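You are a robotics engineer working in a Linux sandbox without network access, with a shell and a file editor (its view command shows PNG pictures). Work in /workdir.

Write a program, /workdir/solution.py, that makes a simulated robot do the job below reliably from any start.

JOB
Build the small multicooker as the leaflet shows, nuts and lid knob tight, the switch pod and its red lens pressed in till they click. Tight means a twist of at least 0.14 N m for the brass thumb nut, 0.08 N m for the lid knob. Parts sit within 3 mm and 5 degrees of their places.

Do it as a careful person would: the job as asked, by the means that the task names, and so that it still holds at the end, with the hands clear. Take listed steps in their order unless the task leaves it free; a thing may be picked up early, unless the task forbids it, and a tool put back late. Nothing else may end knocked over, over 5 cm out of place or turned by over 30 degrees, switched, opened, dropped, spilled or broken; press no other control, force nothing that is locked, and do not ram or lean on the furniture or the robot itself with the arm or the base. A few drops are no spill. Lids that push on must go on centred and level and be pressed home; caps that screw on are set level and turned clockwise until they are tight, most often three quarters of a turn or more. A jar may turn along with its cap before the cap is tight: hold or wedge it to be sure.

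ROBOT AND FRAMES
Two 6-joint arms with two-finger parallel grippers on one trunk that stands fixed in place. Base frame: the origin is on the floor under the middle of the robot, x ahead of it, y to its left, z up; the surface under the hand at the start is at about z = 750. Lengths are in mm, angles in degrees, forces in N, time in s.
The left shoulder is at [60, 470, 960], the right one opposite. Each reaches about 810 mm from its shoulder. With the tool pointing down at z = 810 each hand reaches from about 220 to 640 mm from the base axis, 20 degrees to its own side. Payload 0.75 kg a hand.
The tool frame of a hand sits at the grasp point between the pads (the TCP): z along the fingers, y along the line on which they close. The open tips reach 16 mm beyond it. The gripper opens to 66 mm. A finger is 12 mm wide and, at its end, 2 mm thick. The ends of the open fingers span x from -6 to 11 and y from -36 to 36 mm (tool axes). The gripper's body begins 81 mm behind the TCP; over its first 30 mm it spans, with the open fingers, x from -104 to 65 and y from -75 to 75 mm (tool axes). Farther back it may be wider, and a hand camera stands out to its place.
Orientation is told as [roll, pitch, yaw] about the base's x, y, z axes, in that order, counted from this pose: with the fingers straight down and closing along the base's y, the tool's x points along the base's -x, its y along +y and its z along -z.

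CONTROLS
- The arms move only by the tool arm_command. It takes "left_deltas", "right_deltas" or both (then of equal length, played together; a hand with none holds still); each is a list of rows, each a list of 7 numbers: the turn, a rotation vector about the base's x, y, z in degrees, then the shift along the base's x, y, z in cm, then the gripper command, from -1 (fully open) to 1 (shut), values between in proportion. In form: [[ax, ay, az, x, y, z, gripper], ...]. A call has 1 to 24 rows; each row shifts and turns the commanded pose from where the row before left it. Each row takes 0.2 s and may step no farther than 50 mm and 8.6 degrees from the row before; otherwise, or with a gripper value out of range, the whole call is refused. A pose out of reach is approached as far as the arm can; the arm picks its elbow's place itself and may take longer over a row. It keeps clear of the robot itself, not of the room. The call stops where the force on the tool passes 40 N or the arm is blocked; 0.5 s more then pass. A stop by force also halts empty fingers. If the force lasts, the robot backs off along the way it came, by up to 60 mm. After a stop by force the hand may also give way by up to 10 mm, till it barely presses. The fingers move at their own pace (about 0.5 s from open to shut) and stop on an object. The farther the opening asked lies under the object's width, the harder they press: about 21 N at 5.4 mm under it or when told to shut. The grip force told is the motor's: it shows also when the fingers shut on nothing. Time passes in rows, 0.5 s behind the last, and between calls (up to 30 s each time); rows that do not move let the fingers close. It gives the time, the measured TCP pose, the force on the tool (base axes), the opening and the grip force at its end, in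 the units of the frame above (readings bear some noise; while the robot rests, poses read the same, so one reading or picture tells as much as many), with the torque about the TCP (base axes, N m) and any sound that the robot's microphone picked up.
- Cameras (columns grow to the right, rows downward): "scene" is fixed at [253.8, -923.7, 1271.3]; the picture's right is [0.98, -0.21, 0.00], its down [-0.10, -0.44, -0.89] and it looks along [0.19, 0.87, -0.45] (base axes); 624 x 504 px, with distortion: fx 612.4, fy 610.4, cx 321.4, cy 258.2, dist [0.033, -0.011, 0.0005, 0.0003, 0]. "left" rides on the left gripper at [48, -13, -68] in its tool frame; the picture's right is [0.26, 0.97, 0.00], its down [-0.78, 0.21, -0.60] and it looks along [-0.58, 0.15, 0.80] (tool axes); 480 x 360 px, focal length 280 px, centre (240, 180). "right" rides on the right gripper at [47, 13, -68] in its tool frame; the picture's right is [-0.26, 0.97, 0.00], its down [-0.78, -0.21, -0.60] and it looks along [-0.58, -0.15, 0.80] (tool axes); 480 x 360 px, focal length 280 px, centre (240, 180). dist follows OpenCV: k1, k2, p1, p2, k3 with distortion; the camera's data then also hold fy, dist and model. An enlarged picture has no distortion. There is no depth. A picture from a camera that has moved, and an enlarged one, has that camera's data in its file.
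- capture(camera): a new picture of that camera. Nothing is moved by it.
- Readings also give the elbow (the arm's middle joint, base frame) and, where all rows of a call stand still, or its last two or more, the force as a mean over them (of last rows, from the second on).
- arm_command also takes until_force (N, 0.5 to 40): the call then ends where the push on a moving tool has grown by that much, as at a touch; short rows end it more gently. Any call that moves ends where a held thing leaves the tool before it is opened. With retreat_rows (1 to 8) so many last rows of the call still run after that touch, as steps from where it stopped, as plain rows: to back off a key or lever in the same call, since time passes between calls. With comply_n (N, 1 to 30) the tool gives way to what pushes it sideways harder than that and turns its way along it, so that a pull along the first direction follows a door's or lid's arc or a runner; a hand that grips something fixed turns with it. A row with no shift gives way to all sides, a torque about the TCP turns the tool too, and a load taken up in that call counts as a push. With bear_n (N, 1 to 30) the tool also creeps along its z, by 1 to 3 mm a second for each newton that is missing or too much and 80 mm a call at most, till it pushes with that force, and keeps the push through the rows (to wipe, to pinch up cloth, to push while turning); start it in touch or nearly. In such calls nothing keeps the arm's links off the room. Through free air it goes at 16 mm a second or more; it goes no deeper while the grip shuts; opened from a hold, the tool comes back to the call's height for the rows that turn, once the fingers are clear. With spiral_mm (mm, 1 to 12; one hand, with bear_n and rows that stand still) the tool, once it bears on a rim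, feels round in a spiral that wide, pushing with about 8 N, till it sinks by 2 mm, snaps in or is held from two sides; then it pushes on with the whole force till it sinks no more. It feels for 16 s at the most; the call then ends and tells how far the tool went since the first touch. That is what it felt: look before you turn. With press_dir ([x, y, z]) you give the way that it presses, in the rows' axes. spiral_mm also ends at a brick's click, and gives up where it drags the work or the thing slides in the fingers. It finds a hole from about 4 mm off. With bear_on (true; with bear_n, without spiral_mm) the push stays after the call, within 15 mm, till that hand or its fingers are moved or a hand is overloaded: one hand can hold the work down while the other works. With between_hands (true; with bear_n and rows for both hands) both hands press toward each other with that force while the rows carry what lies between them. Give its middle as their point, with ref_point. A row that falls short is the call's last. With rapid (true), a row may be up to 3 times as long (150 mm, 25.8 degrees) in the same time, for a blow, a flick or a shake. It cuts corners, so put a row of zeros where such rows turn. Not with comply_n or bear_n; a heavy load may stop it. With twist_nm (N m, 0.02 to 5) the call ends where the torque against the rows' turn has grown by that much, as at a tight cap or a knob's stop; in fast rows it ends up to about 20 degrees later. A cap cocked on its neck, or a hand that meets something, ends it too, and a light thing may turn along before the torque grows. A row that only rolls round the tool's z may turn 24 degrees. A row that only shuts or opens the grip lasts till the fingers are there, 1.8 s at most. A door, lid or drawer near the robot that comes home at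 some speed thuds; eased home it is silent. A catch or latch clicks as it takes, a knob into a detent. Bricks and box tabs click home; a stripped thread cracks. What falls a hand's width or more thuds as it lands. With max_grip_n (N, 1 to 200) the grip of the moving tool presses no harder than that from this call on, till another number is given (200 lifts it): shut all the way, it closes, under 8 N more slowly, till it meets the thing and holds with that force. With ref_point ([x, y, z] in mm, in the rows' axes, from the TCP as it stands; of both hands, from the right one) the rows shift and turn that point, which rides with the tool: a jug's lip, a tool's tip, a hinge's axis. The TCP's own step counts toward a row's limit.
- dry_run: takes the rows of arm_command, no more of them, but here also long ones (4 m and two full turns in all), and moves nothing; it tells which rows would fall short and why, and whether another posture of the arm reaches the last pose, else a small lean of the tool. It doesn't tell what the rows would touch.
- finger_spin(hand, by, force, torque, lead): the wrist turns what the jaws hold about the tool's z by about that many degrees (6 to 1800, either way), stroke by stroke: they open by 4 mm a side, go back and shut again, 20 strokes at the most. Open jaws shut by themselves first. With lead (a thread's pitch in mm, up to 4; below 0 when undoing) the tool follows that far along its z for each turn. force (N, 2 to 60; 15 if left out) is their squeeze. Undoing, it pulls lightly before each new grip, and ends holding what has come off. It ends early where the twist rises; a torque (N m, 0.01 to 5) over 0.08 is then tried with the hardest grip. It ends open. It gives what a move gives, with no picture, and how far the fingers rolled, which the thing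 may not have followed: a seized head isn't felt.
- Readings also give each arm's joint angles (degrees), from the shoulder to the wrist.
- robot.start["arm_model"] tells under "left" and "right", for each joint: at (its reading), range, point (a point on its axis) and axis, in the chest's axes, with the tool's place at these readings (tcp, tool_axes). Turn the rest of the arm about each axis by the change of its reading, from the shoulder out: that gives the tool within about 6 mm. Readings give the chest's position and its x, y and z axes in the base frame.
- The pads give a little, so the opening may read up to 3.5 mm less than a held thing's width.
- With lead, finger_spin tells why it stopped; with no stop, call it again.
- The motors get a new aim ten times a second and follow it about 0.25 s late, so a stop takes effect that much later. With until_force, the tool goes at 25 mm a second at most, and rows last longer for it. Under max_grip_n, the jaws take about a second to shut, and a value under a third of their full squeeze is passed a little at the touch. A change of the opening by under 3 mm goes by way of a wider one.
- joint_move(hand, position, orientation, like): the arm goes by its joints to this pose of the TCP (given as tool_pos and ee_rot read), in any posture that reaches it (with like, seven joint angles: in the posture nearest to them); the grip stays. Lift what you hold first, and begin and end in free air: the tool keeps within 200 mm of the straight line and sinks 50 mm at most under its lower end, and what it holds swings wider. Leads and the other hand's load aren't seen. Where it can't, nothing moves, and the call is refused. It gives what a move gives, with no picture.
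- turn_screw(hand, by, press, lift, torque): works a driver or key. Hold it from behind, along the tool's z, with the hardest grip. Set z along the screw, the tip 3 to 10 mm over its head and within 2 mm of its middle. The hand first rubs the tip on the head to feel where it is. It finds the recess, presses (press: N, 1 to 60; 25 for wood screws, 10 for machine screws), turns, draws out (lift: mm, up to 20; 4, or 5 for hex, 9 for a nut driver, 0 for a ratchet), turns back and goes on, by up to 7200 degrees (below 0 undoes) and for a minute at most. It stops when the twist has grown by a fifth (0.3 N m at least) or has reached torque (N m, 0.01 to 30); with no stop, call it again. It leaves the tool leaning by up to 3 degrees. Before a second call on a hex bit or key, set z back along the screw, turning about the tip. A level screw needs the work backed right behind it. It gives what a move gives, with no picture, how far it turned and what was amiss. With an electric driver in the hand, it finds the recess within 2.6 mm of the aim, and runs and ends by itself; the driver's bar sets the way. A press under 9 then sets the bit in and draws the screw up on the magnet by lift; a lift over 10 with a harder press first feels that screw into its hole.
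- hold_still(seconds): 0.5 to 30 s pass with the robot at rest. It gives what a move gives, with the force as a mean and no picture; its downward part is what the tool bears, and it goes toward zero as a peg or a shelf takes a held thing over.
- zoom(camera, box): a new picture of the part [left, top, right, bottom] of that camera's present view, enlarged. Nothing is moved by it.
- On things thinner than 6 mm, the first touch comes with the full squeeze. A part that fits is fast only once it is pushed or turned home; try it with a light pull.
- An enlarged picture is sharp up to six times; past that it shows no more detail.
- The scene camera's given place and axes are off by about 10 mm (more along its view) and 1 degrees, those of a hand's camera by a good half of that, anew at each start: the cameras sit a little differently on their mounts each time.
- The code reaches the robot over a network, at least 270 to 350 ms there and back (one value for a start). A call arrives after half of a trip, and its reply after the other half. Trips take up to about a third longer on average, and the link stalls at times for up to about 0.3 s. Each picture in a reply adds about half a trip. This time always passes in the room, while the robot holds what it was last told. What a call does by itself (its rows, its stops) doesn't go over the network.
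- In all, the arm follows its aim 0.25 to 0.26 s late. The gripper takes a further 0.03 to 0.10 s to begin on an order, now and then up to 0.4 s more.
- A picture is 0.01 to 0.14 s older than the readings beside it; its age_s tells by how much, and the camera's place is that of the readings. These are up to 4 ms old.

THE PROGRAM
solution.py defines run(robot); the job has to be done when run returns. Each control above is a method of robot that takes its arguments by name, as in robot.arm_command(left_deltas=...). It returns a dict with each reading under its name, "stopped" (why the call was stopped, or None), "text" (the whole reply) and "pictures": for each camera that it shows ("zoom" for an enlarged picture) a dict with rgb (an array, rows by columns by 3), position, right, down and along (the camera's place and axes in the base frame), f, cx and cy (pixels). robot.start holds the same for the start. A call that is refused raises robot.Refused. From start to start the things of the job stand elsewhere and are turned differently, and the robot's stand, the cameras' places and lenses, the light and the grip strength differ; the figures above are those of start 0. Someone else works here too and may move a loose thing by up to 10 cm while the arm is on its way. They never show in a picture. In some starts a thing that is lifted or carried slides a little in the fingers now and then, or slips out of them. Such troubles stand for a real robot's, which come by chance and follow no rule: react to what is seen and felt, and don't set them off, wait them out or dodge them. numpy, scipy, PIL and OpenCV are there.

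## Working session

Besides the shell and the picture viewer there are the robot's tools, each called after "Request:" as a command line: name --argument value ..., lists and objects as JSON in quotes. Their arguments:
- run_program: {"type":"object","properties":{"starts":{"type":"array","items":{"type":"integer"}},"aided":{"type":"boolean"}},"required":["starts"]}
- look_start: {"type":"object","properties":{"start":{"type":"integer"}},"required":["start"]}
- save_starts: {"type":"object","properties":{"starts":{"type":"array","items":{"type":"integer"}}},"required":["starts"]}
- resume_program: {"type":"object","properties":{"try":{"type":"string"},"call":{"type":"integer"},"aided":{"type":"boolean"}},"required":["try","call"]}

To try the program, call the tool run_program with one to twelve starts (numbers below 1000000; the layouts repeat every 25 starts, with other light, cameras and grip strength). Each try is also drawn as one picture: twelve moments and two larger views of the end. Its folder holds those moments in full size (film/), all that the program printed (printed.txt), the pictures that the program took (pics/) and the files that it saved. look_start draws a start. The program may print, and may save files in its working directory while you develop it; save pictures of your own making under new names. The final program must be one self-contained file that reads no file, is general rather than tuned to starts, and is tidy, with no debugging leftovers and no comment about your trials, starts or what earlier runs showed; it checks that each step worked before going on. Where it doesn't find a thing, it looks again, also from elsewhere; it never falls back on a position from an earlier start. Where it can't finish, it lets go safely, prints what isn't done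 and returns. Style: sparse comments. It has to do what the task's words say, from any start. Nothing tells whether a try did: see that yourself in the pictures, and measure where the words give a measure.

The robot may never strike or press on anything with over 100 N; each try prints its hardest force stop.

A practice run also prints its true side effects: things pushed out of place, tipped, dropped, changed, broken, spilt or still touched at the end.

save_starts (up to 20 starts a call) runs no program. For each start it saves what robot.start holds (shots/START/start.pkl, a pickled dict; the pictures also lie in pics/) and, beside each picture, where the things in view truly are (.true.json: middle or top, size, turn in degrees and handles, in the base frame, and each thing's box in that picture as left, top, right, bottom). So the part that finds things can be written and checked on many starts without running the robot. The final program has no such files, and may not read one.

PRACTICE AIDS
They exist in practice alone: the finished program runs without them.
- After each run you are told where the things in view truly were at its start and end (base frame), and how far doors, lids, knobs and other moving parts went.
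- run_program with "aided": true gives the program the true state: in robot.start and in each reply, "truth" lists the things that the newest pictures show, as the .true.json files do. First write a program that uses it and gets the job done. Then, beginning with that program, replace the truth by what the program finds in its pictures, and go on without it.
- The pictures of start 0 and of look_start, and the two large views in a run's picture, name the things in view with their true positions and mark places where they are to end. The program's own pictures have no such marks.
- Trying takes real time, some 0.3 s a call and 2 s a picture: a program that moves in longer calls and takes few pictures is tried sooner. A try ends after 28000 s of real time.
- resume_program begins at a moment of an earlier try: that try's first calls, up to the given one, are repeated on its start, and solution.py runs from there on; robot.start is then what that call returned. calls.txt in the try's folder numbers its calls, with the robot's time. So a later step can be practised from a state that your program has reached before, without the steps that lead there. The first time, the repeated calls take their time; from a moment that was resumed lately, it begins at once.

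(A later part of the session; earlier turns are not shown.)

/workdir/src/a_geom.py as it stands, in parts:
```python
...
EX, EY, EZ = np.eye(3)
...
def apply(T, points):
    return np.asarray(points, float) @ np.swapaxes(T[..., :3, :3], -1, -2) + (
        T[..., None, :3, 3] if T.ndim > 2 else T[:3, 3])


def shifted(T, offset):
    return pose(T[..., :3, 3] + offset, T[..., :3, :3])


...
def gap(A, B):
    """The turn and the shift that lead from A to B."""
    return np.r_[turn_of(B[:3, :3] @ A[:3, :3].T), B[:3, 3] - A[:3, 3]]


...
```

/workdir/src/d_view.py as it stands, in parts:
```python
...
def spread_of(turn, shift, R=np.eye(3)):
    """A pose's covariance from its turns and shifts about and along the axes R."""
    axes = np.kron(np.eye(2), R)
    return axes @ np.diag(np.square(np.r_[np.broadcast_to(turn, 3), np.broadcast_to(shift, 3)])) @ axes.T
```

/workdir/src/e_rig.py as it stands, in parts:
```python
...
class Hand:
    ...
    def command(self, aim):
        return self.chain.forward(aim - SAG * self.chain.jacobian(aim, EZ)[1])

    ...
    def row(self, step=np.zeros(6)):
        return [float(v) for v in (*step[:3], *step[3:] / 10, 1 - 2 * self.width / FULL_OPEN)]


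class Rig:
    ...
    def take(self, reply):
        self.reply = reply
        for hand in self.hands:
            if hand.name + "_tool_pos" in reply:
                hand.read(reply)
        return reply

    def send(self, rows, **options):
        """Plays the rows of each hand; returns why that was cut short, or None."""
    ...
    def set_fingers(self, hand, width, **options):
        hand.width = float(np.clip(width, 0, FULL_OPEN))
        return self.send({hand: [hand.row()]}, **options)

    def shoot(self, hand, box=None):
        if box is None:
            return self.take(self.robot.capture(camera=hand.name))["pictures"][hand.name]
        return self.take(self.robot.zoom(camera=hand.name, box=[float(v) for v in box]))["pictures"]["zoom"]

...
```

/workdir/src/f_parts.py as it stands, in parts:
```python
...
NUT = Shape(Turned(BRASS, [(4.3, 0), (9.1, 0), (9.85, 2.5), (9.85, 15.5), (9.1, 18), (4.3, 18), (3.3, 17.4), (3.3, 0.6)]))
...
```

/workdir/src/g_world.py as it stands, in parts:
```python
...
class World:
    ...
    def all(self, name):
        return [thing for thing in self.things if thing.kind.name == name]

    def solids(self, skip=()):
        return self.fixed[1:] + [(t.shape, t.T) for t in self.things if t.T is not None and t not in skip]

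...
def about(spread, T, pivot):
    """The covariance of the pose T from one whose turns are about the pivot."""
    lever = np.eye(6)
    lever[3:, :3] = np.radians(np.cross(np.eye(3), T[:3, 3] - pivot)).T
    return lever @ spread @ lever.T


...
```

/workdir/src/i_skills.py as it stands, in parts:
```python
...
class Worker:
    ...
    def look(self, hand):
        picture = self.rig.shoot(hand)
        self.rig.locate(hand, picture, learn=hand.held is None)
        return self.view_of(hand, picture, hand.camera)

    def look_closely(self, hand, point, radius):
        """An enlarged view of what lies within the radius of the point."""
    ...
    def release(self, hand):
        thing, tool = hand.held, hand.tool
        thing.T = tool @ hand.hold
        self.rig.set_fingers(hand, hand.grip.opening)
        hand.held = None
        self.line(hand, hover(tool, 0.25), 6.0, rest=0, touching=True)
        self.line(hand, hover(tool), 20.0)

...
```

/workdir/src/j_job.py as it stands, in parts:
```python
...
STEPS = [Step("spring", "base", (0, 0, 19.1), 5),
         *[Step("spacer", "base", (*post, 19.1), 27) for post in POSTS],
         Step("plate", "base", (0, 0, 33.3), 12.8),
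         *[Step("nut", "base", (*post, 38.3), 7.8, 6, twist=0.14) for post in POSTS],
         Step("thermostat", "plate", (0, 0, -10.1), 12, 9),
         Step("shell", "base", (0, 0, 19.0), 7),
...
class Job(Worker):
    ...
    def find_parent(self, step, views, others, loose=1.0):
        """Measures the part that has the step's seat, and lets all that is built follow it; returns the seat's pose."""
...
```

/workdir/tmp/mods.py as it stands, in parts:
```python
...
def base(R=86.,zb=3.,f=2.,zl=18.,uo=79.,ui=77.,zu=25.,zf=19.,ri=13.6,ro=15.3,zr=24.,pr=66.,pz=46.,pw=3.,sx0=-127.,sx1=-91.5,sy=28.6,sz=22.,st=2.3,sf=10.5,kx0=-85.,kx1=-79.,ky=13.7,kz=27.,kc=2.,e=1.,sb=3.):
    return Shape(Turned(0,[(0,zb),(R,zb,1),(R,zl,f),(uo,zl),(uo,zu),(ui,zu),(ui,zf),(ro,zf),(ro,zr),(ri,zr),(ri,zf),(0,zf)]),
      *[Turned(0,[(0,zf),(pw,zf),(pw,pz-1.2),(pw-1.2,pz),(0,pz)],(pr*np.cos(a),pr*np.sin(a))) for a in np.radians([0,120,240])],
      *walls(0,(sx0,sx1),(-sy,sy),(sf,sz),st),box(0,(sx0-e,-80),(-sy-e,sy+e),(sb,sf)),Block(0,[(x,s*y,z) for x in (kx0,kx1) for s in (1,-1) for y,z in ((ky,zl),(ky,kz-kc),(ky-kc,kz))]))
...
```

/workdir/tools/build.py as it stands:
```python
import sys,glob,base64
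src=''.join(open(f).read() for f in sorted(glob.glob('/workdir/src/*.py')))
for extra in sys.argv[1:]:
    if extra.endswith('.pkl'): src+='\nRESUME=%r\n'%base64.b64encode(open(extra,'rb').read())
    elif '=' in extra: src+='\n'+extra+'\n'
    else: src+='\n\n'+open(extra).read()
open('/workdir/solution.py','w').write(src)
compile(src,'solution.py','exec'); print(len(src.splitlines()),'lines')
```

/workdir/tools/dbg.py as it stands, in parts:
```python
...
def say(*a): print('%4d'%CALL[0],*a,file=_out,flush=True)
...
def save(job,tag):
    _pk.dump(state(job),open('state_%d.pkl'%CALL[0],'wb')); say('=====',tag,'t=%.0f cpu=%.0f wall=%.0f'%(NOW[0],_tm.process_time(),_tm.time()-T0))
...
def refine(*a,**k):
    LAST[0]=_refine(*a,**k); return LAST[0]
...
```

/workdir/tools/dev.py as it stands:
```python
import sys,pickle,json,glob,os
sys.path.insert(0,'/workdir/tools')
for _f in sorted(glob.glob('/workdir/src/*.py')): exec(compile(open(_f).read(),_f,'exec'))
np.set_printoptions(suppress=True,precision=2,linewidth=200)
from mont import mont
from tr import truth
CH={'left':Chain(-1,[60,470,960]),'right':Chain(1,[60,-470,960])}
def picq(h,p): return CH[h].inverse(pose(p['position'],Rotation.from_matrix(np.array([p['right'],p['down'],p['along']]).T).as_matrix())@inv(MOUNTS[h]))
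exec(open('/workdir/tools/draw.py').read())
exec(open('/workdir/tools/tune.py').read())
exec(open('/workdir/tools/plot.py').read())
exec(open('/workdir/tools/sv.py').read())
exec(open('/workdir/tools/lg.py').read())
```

```bash
cd /workdir && cat src/g_world.py src/d_view.py
```

```text
# ---------------------------------------------------------------- what is where

class Thing:
    """A part and its pose, which is None while it is lost."""

    def __init__(self, kind, T=None):
        self.kind, self.shape, self.T = kind, kind.shape, T
        self.built = False

    @property
    def middle(self):
        return apply(self.T, self.kind.middle)


class World:
    """The mat, the fixtures and the parts."""

    def __init__(self, origin):
        self.origin = origin
        self.things = [Thing(kind) for kind in KINDS.values() for _ in range(COUNTS[kind.name])]
        self.fixed = [(MAT, pose(origin)), (FIXTURES, pose(origin))]
        self.leaflet = None

    def all(self, name):
        return [thing for thing in self.things if thing.kind.name == name]

    def solids(self, skip=()):
        return self.fixed[1:] + [(t.shape, t.T) for t in self.things if t.T is not None and t not in skip]

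    def inset(self, points):
        """How far inside the mat's edge the points lie."""
        p = np.asarray(points)[..., :2] - self.origin[:2]
        return np.minimum(p - MAT_LOW, MAT_HIGH - p).min(-1)

    def floor(self, points):
        return np.where(self.inset(points) > 0, MAT_Z, TABLE_Z)

    def decks(self, point):
        """The heights of those built parts under the point on which a small part can lie."""
        return [t.T[2, 3] + z for name, radius, z in (("base", 77, 19.1), ("plate", 50, 14.0)) for t in self.all(name)
                if t.built and norm((point - t.T[:3, 3])[:2]) < radius]

    def spots(self, pitch):
        """Points all over that part of the table on which things may lie."""
        xs, ys = np.meshgrid(np.arange(-212, 250, pitch), np.arange(-580, 581, pitch), indexing="ij")
        points = np.stack([xs, ys, 0 * xs], -1) + self.origin
        points[..., 2] = self.floor(points)
        return points

    def open_space(self, skip, kept):
        """A function that tells how far points on the table lie from anything there and from the outlines `kept`."""
        spots = self.spots(3.0)
        free = np.pad(np.ones(np.array(spots.shape[:2]) - 2, np.uint8), 1)

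        def cells(points):
            return (points - spots[0, 0])[..., [1, 0]] / 3.0

        outlines = [apply(T, piece.edges[:, :3]) for shape, T in self.solids(skip) for piece in shape.pieces]
        for outline in outlines + list(kept) + [self.leaflet.corners]:
            cv2.fillConvexPoly(free, cv2.convexHull(cells(outline).round().astype(np.int32)), 0)
        space = cv2.distanceTransform(free, cv2.DIST_L2, 5) * 3.0
        return lambda points: sample(space, cells(points) + 0.5)

    def laid(self, kind, R, xy):
        """The pose in which a part with the axes R rests with its middle over xy."""
        T = pose(np.r_[xy[:2], 0] - R @ kind.middle, R)
        points = apply(T, kind.shape.points)
        return shifted(T, EZ * np.max(self.floor(points) - points[:, 2]))

    def fence_leaflet(self):
        """Keeps the hands out of the place behind the parts where the leaflet leans."""
        points = np.vstack([apply(t.T, t.kind.hull) for t in self.things if t.T is not None]) - self.origin
        front = max(208, points[np.abs(points[:, 1]) < 280, 0].max(initial=0) + 8)
        corners = mirrored([(front, 300, -12), (front + 115, 300, 260), (front + 400, 300, 260), (front + 400, 300, -12)])
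        self.leaflet = Block(PALE, corners + self.origin)

    def room(self, balls, skip=(), extra=(), within=12.0):
        """The room that each ball has, counted up to `within`."""
        p, r = balls[..., :3].reshape(-1, 3), balls[..., 3].ravel()
        shoulder = np.hypot(p[:, 0] - 60, np.abs(p[:, 1]) - 470)
        found = np.minimum.reduce([r + within, p[:, 2] - TABLE_Z, np.maximum(p[:, 0] - 140, p[:, 2] - 860),
                                   np.maximum(shoulder - 105, p[:, 2] - 1000)])
        if self.leaflet:
            found = np.minimum(found, self.leaflet.distance(p))
        for shape, T in self.fixed[:1] + self.solids(skip) + list(extra):
            near = np.nonzero(norm(p - apply(T, shape.centre)) < shape.radius + found)[0]
            if len(near):
                found[near] = shape.distance(apply(inv(T), p[near]), found[near])
        return (found - r).reshape(balls.shape[:-1])


# ---------------------------------------------------------------- finding things in pictures

def find_mat(views, lines_at):
    """The origin of the mat: that crossing of its grid which puts its edges where they show."""
    share = np.linspace(0.03, 0.97, 24)[:, None]
    corners = np.array([MAT_LOW, (MAT_HIGH[0], MAT_LOW[1]), MAT_HIGH, (MAT_LOW[0], MAT_HIGH[1])])
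    edge = np.vstack([a + share * (b - a) for a, b in zip(corners, np.roll(corners, -1, 0))])
    inward = np.repeat([(0, 1), (-1, 0), (0, -1), (1, 0)], len(share), 0)
    origins = np.array(list(itertools.product(range(5, 15), range(-6, 7)))) * GRID + lines_at - [3.8, 8.9]
    score = np.zeros(len(origins))
    for view, side in itertools.product(views, (1, -1)):
        xy = origins[:, None] + edge + side * 20 * inward
        uv = view.project(np.dstack([xy, np.full(xy.shape[:2], MAT_Z)]))
        score += side * np.sum((view.likeness(BLUE, uv) - 0.4) * view.frames(uv), 1)
    return np.r_[origins[score.argmax()], MAT_Z]


def colour_share(shape, T, views, others=()):
    """How well the colours in the pictures agree with the shape at T."""
    pick = np.arange(0, len(shape.skin), len(shape.skin) // 150 + 1)
    points, normals = apply(T, shape.skin[pick, :3] + 0.4 * shape.skin[pick, 3:]), shape.skin[pick, 3:] @ T[:3, :3].T
    total, weights = 0.0, 1e-6
    for view in views:
        weight = np.maximum(np.sum(unit(view.camera[:3, 3] - points) * normals, 1), 0)
        weight *= view.shows(points, [(shape, T)] + list(others))
        for colour in set(shape.colours[pick]):
            total += np.sum(view.likeness(colour, view.project(points)) * weight * (shape.colours[pick] == colour))
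        weights += weight.sum()
    return total / weights


def proposals(world, kind, views, others, near, within):
    """Places, the likeliest first, where the pictures show the colours of this kind of part."""
    shape = kind.shape
    pitch = np.clip(shape.radius / 4, 4, 10)
    spots = world.spots(pitch)
    wanted = norm(spots - near)[..., None] < within if near is not None else np.ones(spots.shape[:2] + (1,), bool)
    spots, best = spots[wanted[..., 0]], np.full(wanted.shape[:2], -1.0)
    masks = [view.free.copy() for view in views]
    for (view, mask), (other, T) in itertools.product(zip(views, masks), others):
        for piece in other.pieces:
            view.cover(apply(T, piece.edges[::3, :3]), mask)
    for rest in kind.rests[:2]:
        top = np.nonzero((shape.skin[:, 3:] @ rest[2] > 0.3) & ~shape.blocks(shape.skin[:, :3] + 0.3 * shape.skin[:, 3:], 2000 * rest[2]))[0]
        top = top[np.linspace(0, len(top) - 1, int(np.clip(shape.radius / 2, 6, 30))).astype(int)]
        lowest = (kind.hull @ rest[2]).min()
        inner = (shape.skin[top, :3] - kind.middle) @ rest.T
        inner[:, 2] = shape.skin[top, :3] @ rest[2] - lowest
        inner = (rot(2, 137.5 * np.arange(len(top)) - heading(inner)) @ inner[..., None])[..., 0]
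        outer = ring_points(norm(inner[:, :2]).max() + 0.6 * inner[:, 2].max() + 5, inner[:, 2].mean(), 6)
        colours = np.r_[shape.colours[top], np.full(6, np.bincount(shape.colours[top]).argmax())]
        signs = np.r_[np.full(len(top), 1 / len(top)), np.full(6, -0.6 / 6)]
        total, weights = np.zeros(len(spots)), np.zeros(len(spots))
        for view, mask in zip(views, masks):
            seen = np.nonzero(sample(mask, view.project(spots + EZ * inner[:, 2].mean())))[0]
            uv = view.project(spots[seen, None] + np.r_[inner, outer])
            free = sample(mask, uv)
            value = sum((view.likeness(c, uv[:, colours == c]) * free[:, colours == c]) @ signs[colours == c] for c in set(colours))
            weight = (view.f / norm(spots[seen] - view.camera[:3, 3])) ** 2
            total[seen] += weight * value
            weights[seen] += weight * (free[:, :len(top)].mean(1))
        best[wanted[..., 0]] = np.maximum(best[wanted[..., 0]], total / (weights + 0.3))
    peaks = (best >= cv2.dilate(best, np.ones((7, 7)))) & (best > 0.12)
    return world.spots(pitch)[peaks][np.argsort(-best[peaks])]


def best_views(views, point, radius, others, count=3):
    points = point + np.r_[ring_points(0.7 * radius, 0, 8), [EZ * radius / 2]]
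    worth = np.array([view.shows(points, others).mean() * view.scale(point) ** 0.7 for view in views])
    return [views[k] for k in np.argsort(-worth)[:count] if worth[k] > 0.3 * worth.max()]


def stances(world, kind, spot):
    """The poses in which the part may rest about the spot, in groups, each with its likelihood and sway."""
    inset, reach = world.inset(spot), norm(kind.hull[:, :2]).max()
    levels = [z for z, there in ((MAT_Z, inset > -12), (TABLE_Z, inset < -3)) if there] + world.decks(spot)
    downhill = unit(np.array([world.inset(spot - e) - world.inset(spot + e) for e in np.eye(3)]))
    steepest = min(np.degrees(np.arctan(1.2 * (MAT_Z - TABLE_Z) / reach)), 30)
    tilts = np.linspace(0, steepest, 3 if steepest > 12 else 2)[1:] if -reach - 5 < inset < 12 else ()
    for k, rest in enumerate(kind.rests):
        Rs = rot(2, kind.headings(rest, 10 if kind.shape.radius > 50 else 24 if kind.round else 15)) @ rest
        for z in levels:
            Ts = pose(spot * [1, 1, 0] - Rs @ kind.middle, Rs)
            yield shifted(Ts, EZ * (z - (kind.hull @ rest[2]).min() - Ts[0, 2, 3])), (1, 0.8, 0.7)[min(k, 2)], kind.sway
        for tilt in tilts if k < 2 else ():
            yield [world.laid(kind, rotvec(tilt * np.cross(EZ, downhill)) @ R, spot) for R in Rs], (0.9, 0.7)[k], 4.0


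def evidence(shape, views, T, offsets, blurred):
    """How much speaks for the shape at T shifted by each offset, when it may lie `blurred` mm off."""
    total = 0.0
    for view in views:
        level = int(np.clip(np.round(np.log2(blurred * view.scale(apply(T, shape.centre)))), 0, 4))
        on, whole = view.support(view.lines(shape, T, most=200), T, offsets, level)
        total = total + on - 0.25 * whole
    return total


def merit_of(shape, fit, views, others):
    least = 2.5 * shape.radius * views[0].scale(fit.T[:3, 3])
    return fit.share * colour_share(shape, fit.T, views, others) ** 0.4 * fit.length / np.hypot(fit.length, least)


def search(world, kind, views, spot, others, before=None):
    """The merit and the best fit of this kind of part about the spot, be it as `before` or resting in any way."""
    shape = kind.shape
    others = [(s, T) for s, T in others if norm(apply(T, s.centre) - spot) < s.radius + shape.radius + 120]
    views = best_views(views, spot + kind.middle / 2 if before is None else apply(before, kind.middle), shape.radius, others)
    if not views:
        return 0.0, None
    pitch = np.clip(shape.radius / 8, 2, 4.5)
    offsets = np.array(list(itertools.product(*[np.arange(-4, 5) * pitch] * 2, [0])))

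    def settled(T, likely, sway):
        spread = about(spread_of([sway, sway, 8], [5, 5, 0.5 + 0.4 * sway]), T, apply(T, shape.centre))
        fit = refine(shape, views, T, T, spread, others, 1.6 * pitch)
        if fit.share > 0.25:
            fit = refine(shape, views, fit.T, T, spread, others, 0.7 * pitch)
        return (fit.share - 0.3) * fit.length * likely, fit, likely, sway

    tries = []
    for Ts, likely, sway in stances(world, kind, spot):
        scores = np.array([evidence(shape, views[:2], T, offsets, 0.6 * pitch) for T in Ts])
        for rank, k in enumerate(np.argsort(-scores.max(1))[:2]):
            tries.append((scores[k].max() * likely * 0.8 ** rank, shifted(Ts[k], offsets[scores[k].argmax()]), likely, sway))
    tries.sort(key=lambda t: -t[0])
    found = [settled(*t[1:]) for t in tries[:1] + [t for t in tries[1:5] if t[0] > 0.5 * tries[0][0]]]
    if before is not None:
        found.append(settled(before, 1.1, 0.4 if tilt_of(before) < 2 else 3.0))
    _, fit, likely, sway = max(found, key=lambda f: f[0])
    if not kind.round and tilt_of(fit.T) < 35 and fit.share > 0.25:
        Ts = fit.T @ pose((0, 0, 0), rot(2, kind.headings(np.eye(3), 200 / shape.radius)))
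        scores = np.array([evidence(shape, views, T, np.zeros((1, 3)), 2.0)[0] for T in Ts])
        peaks = np.nonzero((scores >= np.roll(scores, 1)) & (scores >= np.roll(scores, -1)))[0]
        found += [settled(Ts[k], likely, sway) for k in peaks[np.argsort(-scores[peaks])[:3]]]
    fit = max(found, key=lambda f: f[0])[1]
    return merit_of(shape, fit, views, others), fit


def about(spread, T, pivot):
    """The covariance of the pose T from one whose turns are about the pivot."""
    lever = np.eye(6)
    lever[3:, :3] = np.radians(np.cross(np.eye(3), T[:3, 3] - pivot)).T
    return lever @ spread @ lever.T


def detect(world, thing, views, near=None, within=0.0, tries=5):
    """Looks for a part in the pictures, away from the other parts; returns its merit and pose."""
    others, best = world.solids([thing]), (0.0, None)
    spots = list(proposals(world, thing.kind, views, others, near, within)[:tries])
    for spot in spots if near is None else [np.r_[near[:2], world.floor(near)]] + spots:
        merit, fit = search(world, thing.kind, views, spot, others)
        if merit > best[0]:
            points = apply(fit.T, thing.shape.points[::7])
            inside = [s.distance(apply(inv(T), points), 0).min() for s, T in others]
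            if min(inside) > -4 or thing.kind.name == "paddle":
                best = merit, fit.T
        if best[0] > 0.4:
            break
    return best


# ---------------------------------------------------------------- fitting shapes to pictures

BLUE, WOOD, BRASS, RED, PINK, GREEN, PALE, STEEL, DARK, TABLE = range(10)
# For each colour, against the mat's: log(r/g), log(b/g) and log(g), then their spreads.
TINTS = np.array([
    (0, 0, -0.2, 0.035, 0.035, 0.4), (0.38, -0.48, 0, 0.07, 0.11, 0.5), (0.4, -0.95, 0, 0.13, 0.24, 0.7),
    (1.1, -0.24, -0.6, 0.25, 0.14, 0.6), (0.56, -0.11, -0.3, 0.15, 0.06, 0.7), (-0.1, -0.28, 0.1, 0.11, 0.06, 0.7),
    (0.21, -0.22, 0.4, 0.05, 0.045, 0.5), (0.19, -0.18, 0.1, 0.045, 0.035, 0.7), (0.24, -0.2, -0.8, 0.08, 0.06, 0.45),
    (0.275, -0.265, 0, 0.025, 0.028, 0.2)], np.float32)


class View:
    """A picture and the pose of its camera; `white` is the mat's colour as that camera sees it."""

    def __init__(self, picture, camera, white=None):
        self.rgb, self.camera, self.back, self.white = picture["rgb"], camera, inv(camera), white
        self.f, self.middle = picture["f"], np.array([picture["cx"], picture["cy"]])
        smooth = blur(self.rgb.astype(np.float32), 0.8)
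        self.gy, self.gx = np.gradient(smooth, axis=(0, 1))
        self.faint = 1.2 + 0.012 * blur(smooth.mean(2), 2.0)
        self.free = cv2.copyMakeBorder(np.ones(np.array(self.faint.shape) - 6, np.uint8), 3, 3, 3, 3, cv2.BORDER_CONSTANT)
        self.fields, self.colours, self.hiders = {}, None, []

    def cover(self, points, mask=None):
        """Marks the outline of the points as hidden."""
        hull = cv2.convexHull(np.clip(self.project(points) - 0.5, -2e4, 2e4).round().astype(np.int32))
        cv2.fillConvexPoly(self.free if mask is None else mask, hull, 0)

    def likeness(self, colour, uv):
        """How much more the picture looks like this colour at these places than like the mat or the table."""
        if self.colours is None:
            r, g, b = np.moveaxis(np.log(cv2.pyrDown(self.rgb) + np.float32(4)) - np.float32(self.white), -1, 0)
            odds = [np.exp(-0.5 * sum(((v - t[k]) / t[k + 3]) ** 2 for k, v in enumerate((r - g, b - g, g)))) for t in TINTS]
            self.colours = [(255 * o / (o + (k != BLUE) * 2 * (odds[BLUE] + odds[TABLE]) + 0.06)).astype(np.uint8)
                            for k, o in enumerate(odds)]
        return sample(self.colours[colour], uv / 2 + 0.25) / 255.0

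    def project(self, points):
        p = apply(self.back, points)
        return p[..., :2] * (self.f / np.maximum(p[..., 2:], 1.0)) + self.middle

    def rays(self, uv):
        return np.concatenate([(uv - self.middle) / self.f, np.ones(uv.shape[:-1] + (1,))], -1) @ self.camera[:3, :3].T

    def on_plane(self, uv, z):
        d = self.rays(uv)
        return self.camera[:3, 3] + d * ((z - self.camera[2, 3]) / np.minimum(d[..., 2], -1e-3))[..., None]

    def frames(self, uv):
        return sample(self.free, uv) > 0

    def shows(self, points, others=()):
        shown = self.frames(self.project(points))
        sight = points[shown] - self.camera[:3, 3]
        far, sight = norm(sight).max(initial=0), unit(sight)
        for shape, T in list(others) + self.hiders:
            centre = apply(T, shape.centre) - self.camera[:3, 3]
            if centre @ centre - min((sight @ centre).max(initial=0), far) ** 2 > shape.radius ** 2 + max(norm(centre) - far, 0) * far * 2:
                continue
            back = inv(T)
            eye, index = apply(back, self.camera[:3, 3]), np.nonzero(shown)[0]
            shown[index] = ~shape.blocks(apply(back, points[index]), eye)
        return shown

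    def lines(self, shape, T, others=(), most=500):
        """Those of the shape's lines, in its own frame, that this picture shows."""
        found = shape.lines(apply(inv(T), self.camera[:3, 3]), T[2, :3], most,
                            lambda points: self.frames(self.project(apply(T, points))))
        return found[self.shows(apply(T, found[:, 6:9]), others)]

    def scale(self, point):
        return self.f / max((point - self.camera[:3, 3]) @ self.camera[:3, 2], 20.0)

    def field(self, level):
        """Harmonics of the edges' directions, spread over about 2 ** level pixels."""
        if level not in self.fields:
            a, b = np.sum(self.gx ** 2 - self.gy ** 2, 2), np.sum(2 * self.gx * self.gy, 2)
            size, angle = np.hypot(a, b), np.arctan2(b, a)
            rows, cols = np.indices(size.shape)
            at, across = np.dstack([cols, rows]) + 0.5, np.dstack([np.cos(angle / 2), np.sin(angle / 2)])
            crest = (size >= sample(size, at + across)) & (size >= sample(size, at - across))
            strength = crest * size / (size + (2 * self.faint) ** 2)
            waves = np.dstack([wave(k * angle) * strength for k in (1, 2) for wave in (np.cos, np.sin)])
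            for k in range(5):
                waves = cv2.pyrDown(waves) if k > 1 else waves.astype(np.float32)
                self.fields[k] = blur(waves, (1.0, 2.0, 1.9, 1.9, 1.9)[k]) * (1.25 * 2 ** k)
        return self.fields[level]

    def support(self, lines, T, offsets, level):
        """For T shifted by each offset, the length of the lines that lies on edges; and their whole length."""
        points = apply(T, lines[:, :3])
        run = self.project(points + lines[:, 3:6] @ T[:3, :3].T) - self.project(points)
        angle, length = 2 * np.arctan2(run[:, 0], -run[:, 1]), norm(run)
        p = np.float32(apply(self.back, points)) + np.float32(offsets @ self.camera[:3, :3])[:, None]
        uv = p[..., :2] * (np.float32(self.f) / np.maximum(p[..., 2:], 1)) + np.float32(self.middle)
        waves = sample(self.field(level), (uv - 0.5) / 2 ** max(level - 1, 0) + 0.5)
        agree = np.einsum("onk,kn->on", waves, np.float32([wave(k * angle) for k in (1, 2) for wave in (np.cos, np.sin)]))
        return np.minimum(agree, 1) @ length, length.sum()

    def probe(self, lines, T, pivot, reach):
        """Looks across the lines for edges: the edges' offsets and strengths, how the lines move with T and with the shape's size, their lengths."""
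        points = apply(T, lines[:, :3])
        uv = self.project(points)
        run = self.project(apply(T, lines[:, :3] + lines[:, 3:6])) - uv
        across = unit(run)[:, ::-1] * [1, -1]
        steps = np.arange(-np.ceil(reach) - 1, np.ceil(reach) + 1.1, 0.7)
        at = uv[:, None] + steps[:, None] * across[:, None]
        gx, gy, (nx, ny) = sample(self.gx, at), sample(self.gy, at), across.T[:, :, None, None]
        rise = gx * nx + gy * ny
        size, askew = norm(rise), norm(gx * ny - gy * nx)
        lighter = np.sign(np.sum((self.project(apply(T, lines[:, :3] + lines[:, 9:])) - uv) * across, 1))
        contrary = (rise[:, 1:-1].sum(2) * (lighter * (norm(lines[:, 9:]) > 0.5))[:, None]) < 0
        low, mid, high = size[:, :-2], size[:, 1:-1], size[:, 2:]
        crest = (mid > low) & (mid >= high) & (askew[:, 1:-1] < 0.5 * mid)
        offsets = steps[1:-1] + 0.35 * (low - high) / np.minimum(low - 2 * mid + high, -1e-6) * crest
        strength = crest * mid / sample(self.faint, uv)[:, None]
        strength = np.where(contrary, np.minimum(0.2 * strength, 0.7), strength)
        best = np.argsort(-strength, 1)[:, :5]
        local = apply(self.back, points)
        slope = np.c_[across, -np.sum(across * local[:, :2], 1) / local[:, 2]] * (self.f / local[:, 2:]) @ self.camera[:3, :3].T
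        return (np.take_along_axis(offsets, best, 1), np.take_along_axis(strength, best, 1),
                np.c_[np.radians(np.cross(points - pivot, slope)), slope, np.sum(slope * (points - points.mean(0)), 1)], norm(run))


class Fit:
    """A pose found for a shape, its covariance, the share of its lines that lie on edges and their length in pixels."""

    def __init__(self, T, spread, share, length):
        self.T, self.spread, self.share, self.length = T, spread, share, length


def refine(shape, views, T, guess, spread, others=(), reach=1.5):
    """Draws the pose T onto the edges within `reach` mm, held by the covariance `spread` about `guess`."""
    prior = np.diag([0] * 6 + [(shape.radius / 0.2) ** 2])
    prior[:6, :6] = np.linalg.inv(spread)
    for wide in (reach, reach / 2, 0.0):
        parts = []
        for view in views:
            lines, scale = view.lines(shape, T, others), view.scale(apply(T, shape.centre))
            if len(lines) > 3:
                floor = np.hypot(0.55, 0.1 * scale)
                width = min(max(0.6 * wide * scale, floor), 12)
                parts.append(view.probe(lines, T, T[:3, 3], 2.5 * width) + (np.tile([width, floor], (len(lines), 1)),))
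        if not parts:
            return Fit(T, spread, 0.0, 0.0)
        offsets, strength, J, lengths, widths = (np.concatenate(p) for p in zip(*parts))
        clear = strength ** 2 / (strength ** 2 + 2)
        appeal = clear * np.sqrt(strength / (strength.max(1, keepdims=True) + 1e-6))
        weight = np.minimum(lengths / (6 * widths[:, 1]), 1)
        step, off = np.zeros(7), np.r_[gap(guess, T), 0]
        for shrink in (1, 1, 0.8, 0.6, 0.5, 0.5):
            width = np.maximum(widths[:, 0] * shrink, widths[:, 1])
            miss = offsets - (J @ step)[:, None]
            near = np.exp(-0.5 * (miss / width[:, None]) ** 2)
            belief = appeal * near / (np.sum(appeal * near, 1, keepdims=True) + 0.15) * (weight / width ** 2)[:, None]
            info = J.T @ (J * belief.sum(1)[:, None])
            step += np.linalg.solve(info + prior, J.T @ np.sum(belief * miss, 1) - prior @ (off + step))
        T = nudged(T, step[:6])
        hit = np.max(clear * np.exp(-0.25 * (miss / widths[:, 1:]) ** 2), 1)
        share, length = np.sum(hit * lengths) / lengths.sum(), lengths.sum()
    return Fit(T, np.linalg.inv(info + prior)[:6, :6], share, length)


def spread_of(turn, shift, R=np.eye(3)):
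    """A pose's covariance from its turns and shifts about and along the axes R."""
    axes = np.kron(np.eye(2), R)
    return axes @ np.diag(np.square(np.r_[np.broadcast_to(turn, 3), np.broadcast_to(shift, 3)])) @ axes.T
```

```bash
cd /workdir && cat runs/019_start0/trace.txt | cut -c1-200 | head -40; cat tools/ed.py tools/show.py; cat runs/019_start0/printed.txt | tail -20
```

```text
 168 roll 160 q6 -159 [-1.4  0.1  4.7] F [-1.4  1.7  7.9] M [0.05, 0.06, 0.07] 18.4 20.8 333.3
 170 roll -160 q6 159 [-1.6  0.5  4.8] F [-2.1  1.8 -1.1] M [0.05, -0.04, 0.0] 29.5 0.1 339.2
 171 roll 160 q6 -160 [-1.4  0.9  5.4] F [-1.7 -0.3 -0.6] M [0.04, 0.07, 0.06] 18.6 10.4 343.8
 172 roll -160 q6 160 [-1.7  1.2  3.3] F [-1.7  1.4 -1.8] M [-0.07, 0.02, -0.05] 28.9 0.0 348.0
 173 roll 160 q6 -159 [-1.8  1.5  4.6] F [-2.2  2.6  0.6] M [0.03, 0.05, 0.04] 19.0 9.4 352.7
 174 roll -160 q6 159 [0.1 0.4 6.7] F [-1.9  1.8 -0.7] M [-0.02, -0.01, -0.02] 29.0 0.0 356.9
 175 roll 160 q6 -159 [0.6 1.4 6.2] F [-4.1  4.1  0.3] M [-0.04, -0.1, 0.05] 18.8 10.3 361.7
 176 roll -160 q6 159 [0.3 1.1 5.9] F [-1.3  0.4 -1.4] M [-0.05, -0.03, -0.05] 29.4 0.1 366.7
 177 roll 160 q6 -160 [0.1 2.3 6.1] F [-1.5  2.5  0.2] M [0.04, 0.03, 0.08] 18.8 8.9 373.9
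 178 roll -160 q6 159 [1.5 0.7 6.7] F [-0.5 -0.5 -0.5] M [-0.05, -0.03, -0.03] 28.8 0.1 377.9
 179 roll 160 q6 -159 [1.2 1.9 5.8] F [-2.2  2.4  0.1] M [-0.05, -0.01, 0.04] 18.7 8.3 383.0
 180 roll -160 q6 159 [0.6 1.9 8.9] F [-4.7  5.1  0.1] M [-0.01, -0.02, 0.02] 28.6 0.1 387.0
 181 roll 160 q6 -159 [0.9 0.3 6.7] F [-1.1  1.  -0.1] M [-0.04, -0.02, 0.03] 16.6 0.0 391.2
 182 roll -160 q6 159 [-0.2  0.9  8.3] F [-5.   4.9 -0.9] M [-0.05, -0.02, 0.0] 28.6 0.2 395.4
 183 roll 160 q6 -159 [-0.5  0.8  8.1] F [-5.2  3.5 -0.7] M [-0.04, -0.01, 0.06] 16.7 0.0 399.5
 184 roll -160 q6 159 [-0.1  0.9  8.7] F [-5.4  4.7 -0.9] M [-0.06, -0.03, -0.03] 28.8 0.1 404.1
 185 roll 160 q6 -160 [ 0.8 -0.1  9. ] F [-0.7  0.5  0. ] M [0.05, 0.04, -0.01] 16.7 0.1 408.2
 186 roll -160 q6 160 [-0.   0.6  9. ] F [-3.6  3.   0. ] M [0.03, -0.01, -0.02] 28.7 0.1 412.4
 187 roll 160 q6 -159 [0.3 0.3 9. ] F [-5.1  4.9 -0.5] M [-0.03, -0.05, 0.01] 16.7 0.1 416.5
 188 roll -160 q6 159 [-1.4  0.4  7.3] F [-3.4  2.5 -1.6] M [-0.01, 0.0, -0.02] 28.4 0.0 421.8
 189 roll 160 q6 -159 [-0.3  0.7  8.4] F [-4.6  3.2 -0.3] M [-0.07, -0.02, 0.03] 16.5 0.1 425.9
 192   parent 0.40 len 4494 [-0.   0.5  0.5  1.9  1.3 -0.8]
 192 BASE [-0.   0.   0.5  1.7  0.7  0. ]
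 193 roll -100 q6 99 [-0.7 -0.6  7.9] F [-4.4  4.  -0.5] M [-0.05, -0.05, -0.02] 28.7 0.0 432.5
 193 ===== near t=432 cpu=3 wall=190
 194 roll -59.40254985868479 q6 60 [ 0.6 -1.9  7. ] F [ 5.4 -4.4  1.1] M [0.05, 0.04, 0.02] 0.0 16.4 437.1
 195 roll -19.912195607060227 q6 20 [ 0.4 -1.8  6.9] F [ 2.5 -1.3  0.4] M [0.06, 0.04, 0.06] 0.0 16.2 440.9
 196 roll 19.887855114646555 q6 -20 [-1.8 -1.6  8.2] F [-5.3  3.5 -0.8] M [0.0, -0.04, 0.06] 0.0 16.7 444.9
 197 M [-0.03, -0.05, 0.02]
 199   parent 0.73 len 2291 [ 0.   0.3  0.5  1.2 -0.2 -0.2]
 199 BASE [-0.  -0.   0.5  1.  -0.7  0. ]
 200 roll 59.69839397810367 q6 -59 [-1.  -2.7  8.7] F [ 1.  -0.1  0.2] M [-0.02, -0.03, 0.04] 0.0 16.7 452.2
 201 roll 99.37000204844267 q6 -99 [-1.8 -1.6  9.2] F [-0.3 -0.5 -0.5] M [0.01, 0.08, 0.05] 0.0 16.5 456.2
 202 roll 139.09167289330006 q6 -139 [-1.8 -1.5  9.5] F [-4.   2.9 -0.8] M [-0.04, -0.01, 0.09] 0.0 16.4 460.4
 203 M [-0.02, -0.06, 0.04]
 205   parent 0.37 len 4441 [ 0.2  0.4 -0.2  0.5  0.4 -1. ]
 205 BASE [ 0.   0.  -0.2  0.2  0.8  0. ]
 206 roll 178.74287681161684 q6 -175 [-0.2 -1.6 10. ] F [0.3 0.  0.3] M [0.04, 0.02, 0.04] 0.0 16.8 467.6
 207 roll 215.17489952732595 q6 -175 [ -9.5 -11.9   7.4] F [ 4.3 -4.1 -1. ] M [0.04, 0.06, -0.02] 0.0 16.1 471.3
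 208 roll 215.38266839355123 q6 -175 [-10.  -11.6   6.8] F [ 4.7 -3.6  0.1] M [0.03, 0.07, -0.05] 0.0 15.8 472.6
def sub(f,a,b,n=1):
    f=f if '/' in f else __import__('glob').glob('/workdir/src/'+f+'_*.py')[0]
    s=open(f).read(); assert s.count(a)>=1,(f,a); open(f,'w').write(s.replace(a,b,n))
def between(f,a,b,new):
    f=f if '/' in f else __import__('glob').glob('/workdir/src/'+f+'_*.py')[0]
    s=open(f).read(); i=s.index(a); j=s.index(b,i) if b else len(s); open(f,'w').write(s[:i]+new+s[j:])
# show.py RUN call call ... : pictures with the model as believed at the next picture (suffix r = raw)
exec(open('/workdir/tools/dev.py').read())
L,S=load_run(sys.argv[1]); ks=sorted(L); ims=[]
for a in sys.argv[2:]:
    k=int(a.rstrip('rb')); e=L[k]; nx=[L[j] for j in ks if j>k and L[j]['things'] and norm(gap(L[j]['camera'],e['camera']))>1e-3]
    it=[] if a.endswith('r') else items_of(e,None if a.endswith('b') else nx[0] if nx else dict(things=[t for t,_ in S['things']],held=None))
    ims.append(label(overlay(view_of(e),it,k=1),a))
tile(ims,min(3,len(ims)))
done 5 calls 215 t=483 cpu=4 wall=245
```

```bash
cd /workdir && cat > tmp/e2.py <<'EOF'
def main(job):
    step=STEPS[job.done]; base=job.world.all('base')[0]; hand=job.hands[0]; rig=job.rig; nut=hand.held; side=hand.chain.side
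    seat=base.T@step.seat; spot=seat[:3,3]+12*EZ
    axis=hand.command(hand.aim)[:3,2]
    def E(): return apply(hand.tool,16*EZ)-spot
    def roll(to,pace,width,gain=.6,press=0,**o):
        by=to-side*hand.aim[5]; n=int(abs(by)/pace)+1
        shift=hand.row(np.r_[0,0,0,np.clip(-gain*E(),-3,3)-press*EZ])
        hand.width=width; fingers=hand.row()
        first=[fingers,hand.row(np.r_[0,0,0,np.array(shift[3:6])*10])] if width else [shift,fingers]
        st=rig.send({hand:first+[hand.row(np.r_[axis*by/n,0,0,0])]*n},**o)
        if not st: hand.aim=np.r_[hand.aim[:5],side*to]
        say('roll %.0f'%to,'q6 %.0f'%(side*hand.q[5]),E(),'F',hand.force,'M',rig.reply['left_wrist_torque'],hand.opening,rig.reply['left_grasp_force'],NOW[0]); return st
    def fit():
        b0=base.T; v=[job.look_closely(hand,(base.T@step.seat)[:3,3]+10*EZ,28),job.look(hand)]; job.find_parent(step,v,job.world.solids(),2.); say('BASE',gap(b0,base.T))
    roll(160,23,0,0)
    for stroke in range(10):
        roll(-160,23,27)
        if stroke==4: save(job,'mid')
        if roll(160,23,0,twist_nm=.06,max_grip_n=8): break
    rig.set_fingers(hand,27); fit(); roll(-100,23,27); save(job,'near')
    for tq in (.1,.2,.3):
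        for k in range(2):
            st=roll(side*hand.q[5]+30,3,0,0,twist_nm=tq,max_grip_n=200)
            if st: break
        r=rig.take(rig.robot.hold_still(seconds=1)); say('M',r['left_wrist_torque']); fit()
    job.release(hand); job.look(hand)
EOF
python tools/build.py tools/dbg.py runs/017_start0/state_167.pkl tmp/e2.py
```

```text
2177 lines
```

Request:
resume_program --try "017_start0" --call 167

```text
start 0: the program ran to its end; ended at 449 s after 38 calls; force stops 0; side effects: none; picture: runs/020_start0/film.png
truly, at the start (base frame, mm): ceramic spacer middle [336.0, 174.0, 769.0], turned -58.0 degrees; ceramic spacer middle [300.0, 142.0, 769.0], turned -96.0 degrees; ceramic spacer middle [590.0, 161.0, 769.0], turned 115.0 degrees; coil spring middle [495.0, 175.0, 770.0], turned 6.0 degrees; heating plate middle [348.0, 380.0, 769.0], turned -90.0 degrees; round thermostat middle [387.0, 153.0, 774.0], turned 61.0 degrees; cooker shell middle [535.0, 332.0, 806.0], turned -90.0 degrees; small black pot middle [557.0, -160.0, 800.0], turned -166.0 degrees; steel lid middle [337.0, -390.0, 782.0], turned -115.0 degrees; drip cup middle [594.0, -439.0, 768.0], turned -92.0 degrees; paddle holder middle [613.0, -385.0, 785.0], turned -19.0 degrees; rice paddle middle [593.0, 29.0, 829.0], turned -90.0 degrees; brass thumb nut middle [430.0, -95.0, 771.0], turned 12.0 degrees; brass thumb nut middle [288.0, 22.0, 771.0], turned -64.0 degrees; brass thumb nut middle [406.0, -258.0, 771.0], turned 176.0 degrees; switch pod middle [596.0, -304.0, 785.0], turned -12.0 degrees
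truly, at the end (base frame, mm): ceramic spacer middle [402.0, 154.0, 789.0], turned -32.0 degrees; ceramic spacer middle [493.0, 86.0, 789.0], turned 138.0 degrees; coil spring middle [427.0, 94.0, 790.0], turned 88.0 degrees; heating plate middle [419.0, 84.0, 803.0], turned 143.0 degrees; round thermostat middle [442.0, 450.0, 774.0], turned 137.0 degrees; cooker shell middle [535.0, 332.0, 806.0], turned -90.0 degrees; small black pot middle [557.0, -160.0, 800.0], turned -166.0 degrees; steel lid middle [337.0, -390.0, 782.0], turned -115.0 degrees; drip cup middle [594.0, -439.0, 768.0], turned -92.0 degrees; paddle holder middle [613.0, -385.0, 785.0], turned -19.0 degrees; rice paddle middle [594.0, 29.0, 829.0], turned -90.0 degrees; brass thumb nut middle [430.0, -95.0, 771.0], turned 12.0 degrees; brass thumb nut middle [493.0, 87.0, 810.0], turned -94.0 degrees; brass thumb nut middle [406.0, -258.0, 771.0], turned 176.0 degrees; switch pod middle [596.0, -304.0, 785.0], turned -12.0 degrees; pilot lens middle [246.0, 46.0, 760.0], turned 139.0 degrees
done 5 calls 205 t=448 cpu=5 wall=347
```

```bash
cd /workdir && cat runs/020_start0/trace.txt | cut -c1-200; ls runs/020_start0; tail -5 runs/020_start0/calls.txt | cut -c1-600
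```

```text
 168 roll 160 q6 159 [-1.5  0.2  4.4] F [-2.3  3.4  5.6] M [0.1, 0.08, 0.07] 18.4 20.8 333.9
 169 roll -160 q6 -159 [-1.   0.3 -4.4] F [-1.4  2.3  1.2] M [0.03, 0.0, -0.01] 27.1 0.1 339.0
 170 roll 160 q6 159 [-2.1  1.1 -4.8] F [-3.2  3.1  1.1] M [-0.06, -0.06, 0.05] 18.9 6.9 345.3
 171 roll -160 q6 -159 [-0.1 -1.  -0.5] F [-3.6  3.  -0.7] M [0.02, 0.01, -0.04] 26.8 0.0 350.0
 172 roll 160 q6 160 [ 0.6  0.1 -1.5] F [ 1.9 -0.7 -0.4] M [0.01, 0.09, 0.07] 18.6 6.6 356.6
 173 roll -160 q6 -159 [-0.9  1.  -2.6] F [-4.4  4.  -0.8] M [-0.01, -0.03, -0.06] 26.8 0.0 360.6
 174 roll 160 q6 159 [ 0.4 -0.2  0.2] F [-5.2  4.3  0.4] M [-0.04, -0.1, 0.0] 19.1 6.9 365.8
 175 roll -160 q6 -159 [-0.3 -0.6 -0.4] F [-1.1  1.1 -0.3] M [0.02, 0.0, -0.04] 26.9 0.0 370.7
 176 roll 160 q6 160 [ 0.8 -0.1 -0.8] F [-2.8  3.3  0.6] M [0.01, -0.12, 0.02] 19.5 7.5 376.2
 177 roll -160 q6 -159 [-1.5  0.8 -2.5] F [-3.3  2.7 -1.9] M [0.0, -0.07, 0.0] 26.7 0.0 381.1
 177 ===== mid t=381 cpu=3 wall=147
 178 roll 160 q6 159 [-0.4 -0.2  1.6] F [-5.2  3.6  0.3] M [-0.06, -0.06, 0.07] 19.5 7.7 387.4
 179 roll -160 q6 -159 [-0.2 -0.3  1.4] F [-3.8  4.7 -0.2] M [-0.06, -0.03, -0.01] 27.4 0.0 392.4
 180 roll 160 q6 159 [ 2.1  0.2 -0.4] F [-2.6  1.8  0.1] M [0.0, -0.18, 0.04] 18.7 6.8 397.9
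 181 roll -160 q6 -159 [-0.5  1.1 -1.5] F [-3.5  2.8 -1.6] M [-0.05, -0.03, -0.01] 26.7 0.1 402.2
 182 STOPPED arm_command stopped in row 11 (left hand): the held thing left the tool; the commanded pose is now the measured one
 182 roll 160 q6 13 [1.3 4.1 0.4] F [-1.3  0.5  0. ] M [-0.04, 0.0, -0.01] 0.0 3.3 407.4
 185   parent 0.30 len 3290 [-0.6 -0.2  1.7  3.1  3.8  0. ]
 185 BASE [-0.   0.   1.7  3.6  1.5  0. ]
 186 roll -100 q6 -99 [ -7.4 -10.8   0.8] F [ 3.  -7.8  1.3] M [-0.02, 0.05, -0.08] 26.9 0.4 412.4
 186 ===== near t=412 cpu=3 wall=233
 187 roll -69 q6 -70 [-1.4 -1.2  3.1] F [-1.6  1.5  2.9] M [0.0, -0.01, 0.08] 0.0 15.2 416.9
 188 roll -40 q6 -41 [-1.5  0.5  3. ] F [-7.6  4.5 -0.3] M [-0.03, 0.01, 0.03] 0.0 15.6 420.2
 189 M [0.03, 0.01, 0.03]
 191   parent 0.78 len 3029 [-0.   0.3 -0.   5.7  1.4  0.2]
 191 BASE [-0.   0.  -0.   5.5  1.3  0. ]
 192 roll -11 q6 -12 [-0.7  1.   2.9] F [-4.7  4.4  0.7] M [0.06, 0.1, 0.08] 0.0 15.4 426.7
 193 roll 18 q6 17 [-0.1  2.   2.5] F [-3.7  4.   3.1] M [-0.05, -0.01, 0.04] 0.0 15.3 430.0
 194 M [0.02, 0.02, 0.08]
 196   parent 0.81 len 1719 [-0.   0.  -0.2  0.3 -0.4  0.1]
 196 BASE [ 0.  -0.  -0.2  0.2 -0.2  0. ]
 197 roll 47 q6 46 [0.4 3.1 2. ] F [-4.3  4.6  3.2] M [-0.05, -0.02, 0.06] 0.0 15.8 436.5
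 198 roll 76 q6 74 [1.2 3.5 1.5] F [ 0.6 -0.1  1.3] M [0.06, 0.1, 0.06] 0.0 16.1 439.9
 199 M [0.04, 0.05, 0.09]
 201   parent 0.49 len 2511 [-0.1 -0.   1.4 -1.3  2.6  1. ]
 201 BASE [-0.   0.   1.4 -0.9  1.   0. ]
 203   touch [ 0.1 -0.6  1.   0.4 -0.5 -4.4] F [ 0.4 -0.4 -2.7]
 205 ===== end t=448 cpu=5 wall=347
calls.txt
film
film.png
joints.pkl
log.pkl
pics
printed.txt
solution.py
state_177.pkl
state_186.pkl
state_205.pkl
trace.txt
201 442.8 s capture
202 444.6 s arm_command
203 446.1 s arm_command
204 447.8 s arm_command
205 448.2 s capture
```

```bash
cd /workdir && ls runs/020_start0/pics runs/020_start0/film | head -50; python tools/show.py 020_start0 184b 185b 190b 191b 200b 205b
```

```text
runs/020_start0/film:
00_330s.png
01_350s.png
02_350s.png
03_371s.png
04_371s.png
05_393s.png
06_393s.png
07_417s.png
08_417s.png
09_440s.png
10_440s.png
11_449s.png

runs/020_start0/pics:
200_zoom.json
200_zoom.png
220_zoom.json
220_zoom.png
221_left.json
221_left.png
227_zoom.json
227_zoom.png
228_left.json
228_left.png
232_zoom.json
232_zoom.png
233_left.json
233_left.png
238_zoom.json
238_zoom.png
239_left.json
239_left.png
243_left.json
243_left.png
```

View /workdir/tmp/m.png

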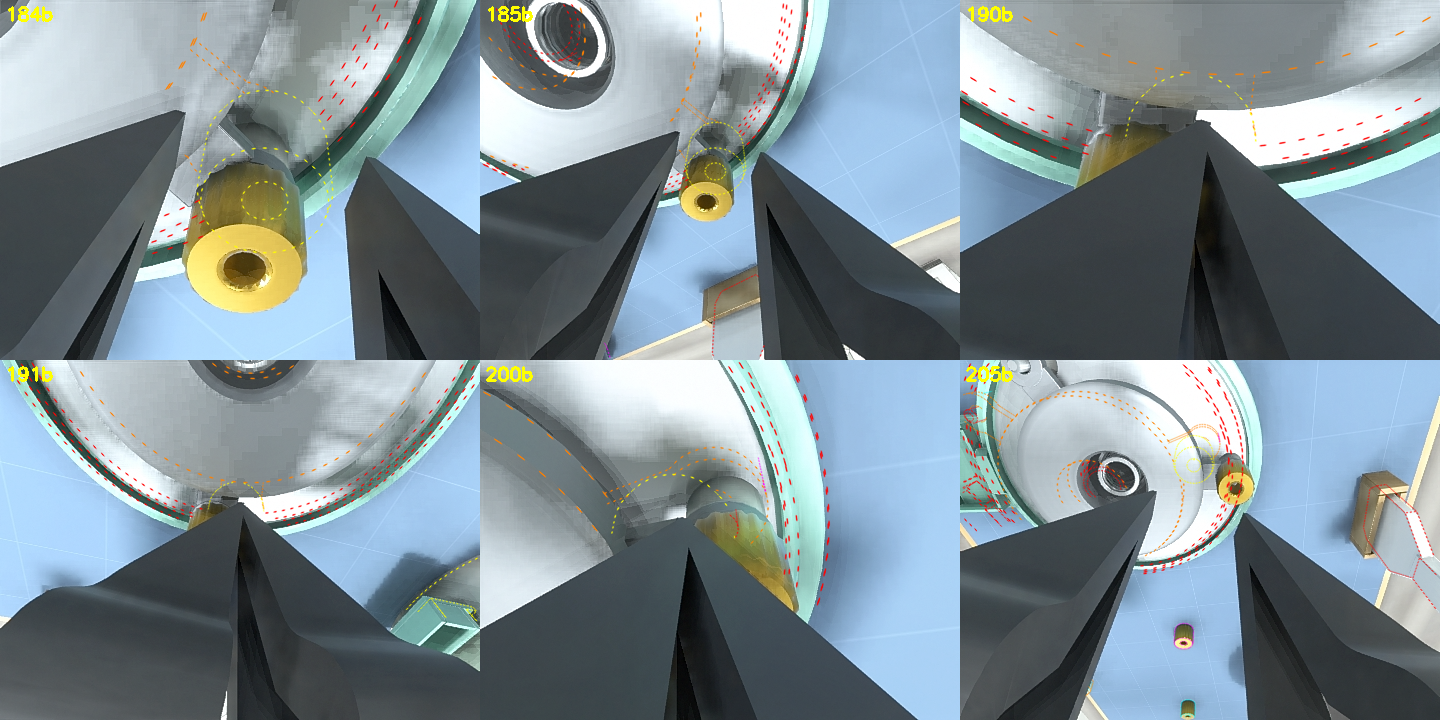

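```bash
cd /workdir && cat > tmp/e3.py <<'EOF'
def main(job):
    step=STEPS[job.done]; base=job.world.all('base')[0]; hand=job.hands[0]; rig=job.rig; nut=hand.held; side=hand.chain.side
    seat=base.T@step.seat
    axis=hand.command(hand.aim)[:3,2]
    def E(): return apply(hand.tool,[1.5,0,16])-(seat[:3,3]+11*EZ)
    def truth():
        r=rig.robot.last
        say('   TRUE',[(t['name'][:9],t.get('middle'),t.get('turned',t.get('turn'))) for t in r.get('truth',[]) if any(k in t['name'] for k in ('nut','plate','base')) and t['middle'][2]>775])
    def roll(to,pace,width,**o):
        by=to-side*hand.aim[5]; n=int(abs(by)/pace)+1
        hand.width=width
        st=rig.send({hand:[hand.row()]+[hand.row(np.r_[axis*by/n,0,0,0])]*n},**o)
        if not st: hand.aim=np.r_[hand.aim[:5],side*to]
        say('roll %.0f'%to,'q6 %.0f'%(side*hand.q[5]),E(),'F',hand.force,'M',rig.reply['left_wrist_torque'],hand.opening,rig.reply['left_grasp_force'],NOW[0]); return st
    def centre():
        nonlocal seat
        v=[job.look_closely(hand,seat[:3,3]+10*EZ,24)]; truth()
        T=shifted(seat,1*EZ); sp=about(spread_of(.5,[2,2,.7]),T,T[:3,3])
        fit=refine(NUT,v,T,T,sp,(),3.); fit=refine(NUT,v,fit.T,T,sp,(),1.)
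        say('  nut %.2f'%fit.share,gap(seat,fit.T)); seat=shifted(seat,gap(seat,fit.T)[3:]*[1,1,0])
        for k in range(3):
            if np.abs(E()).max()<.9: break
            rig.send({hand:[hand.row(np.r_[0,0,0,-.9*E()]),hand.row()]}); say('   shift',E())
    r=rig.take(rig.robot.capture(camera='left')); say(r['truth'][:2])
    centre(); roll(160,23,0,twist_nm=.1,max_grip_n=200)
    for stroke in range(3):
        roll(-160,23,27); centre(); save(job,'s')
        for to in range(-120,161,40):
            st=roll(to,8,0,twist_nm=.2); rig.shoot(hand); truth()
            if st: break
        if st: break
    r=rig.take(rig.robot.hold_still(seconds=1)); say('M',r['left_wrist_torque'])
    st=roll(side*hand.q[5]+20,3,0,twist_nm=.3); rig.shoot(hand); truth()
    job.release(hand); job.look(hand); truth()
EOF
python tools/build.py tools/dbg.py runs/020_start0/state_177.pkl tmp/e3.py
```

```text
2184 lines
```

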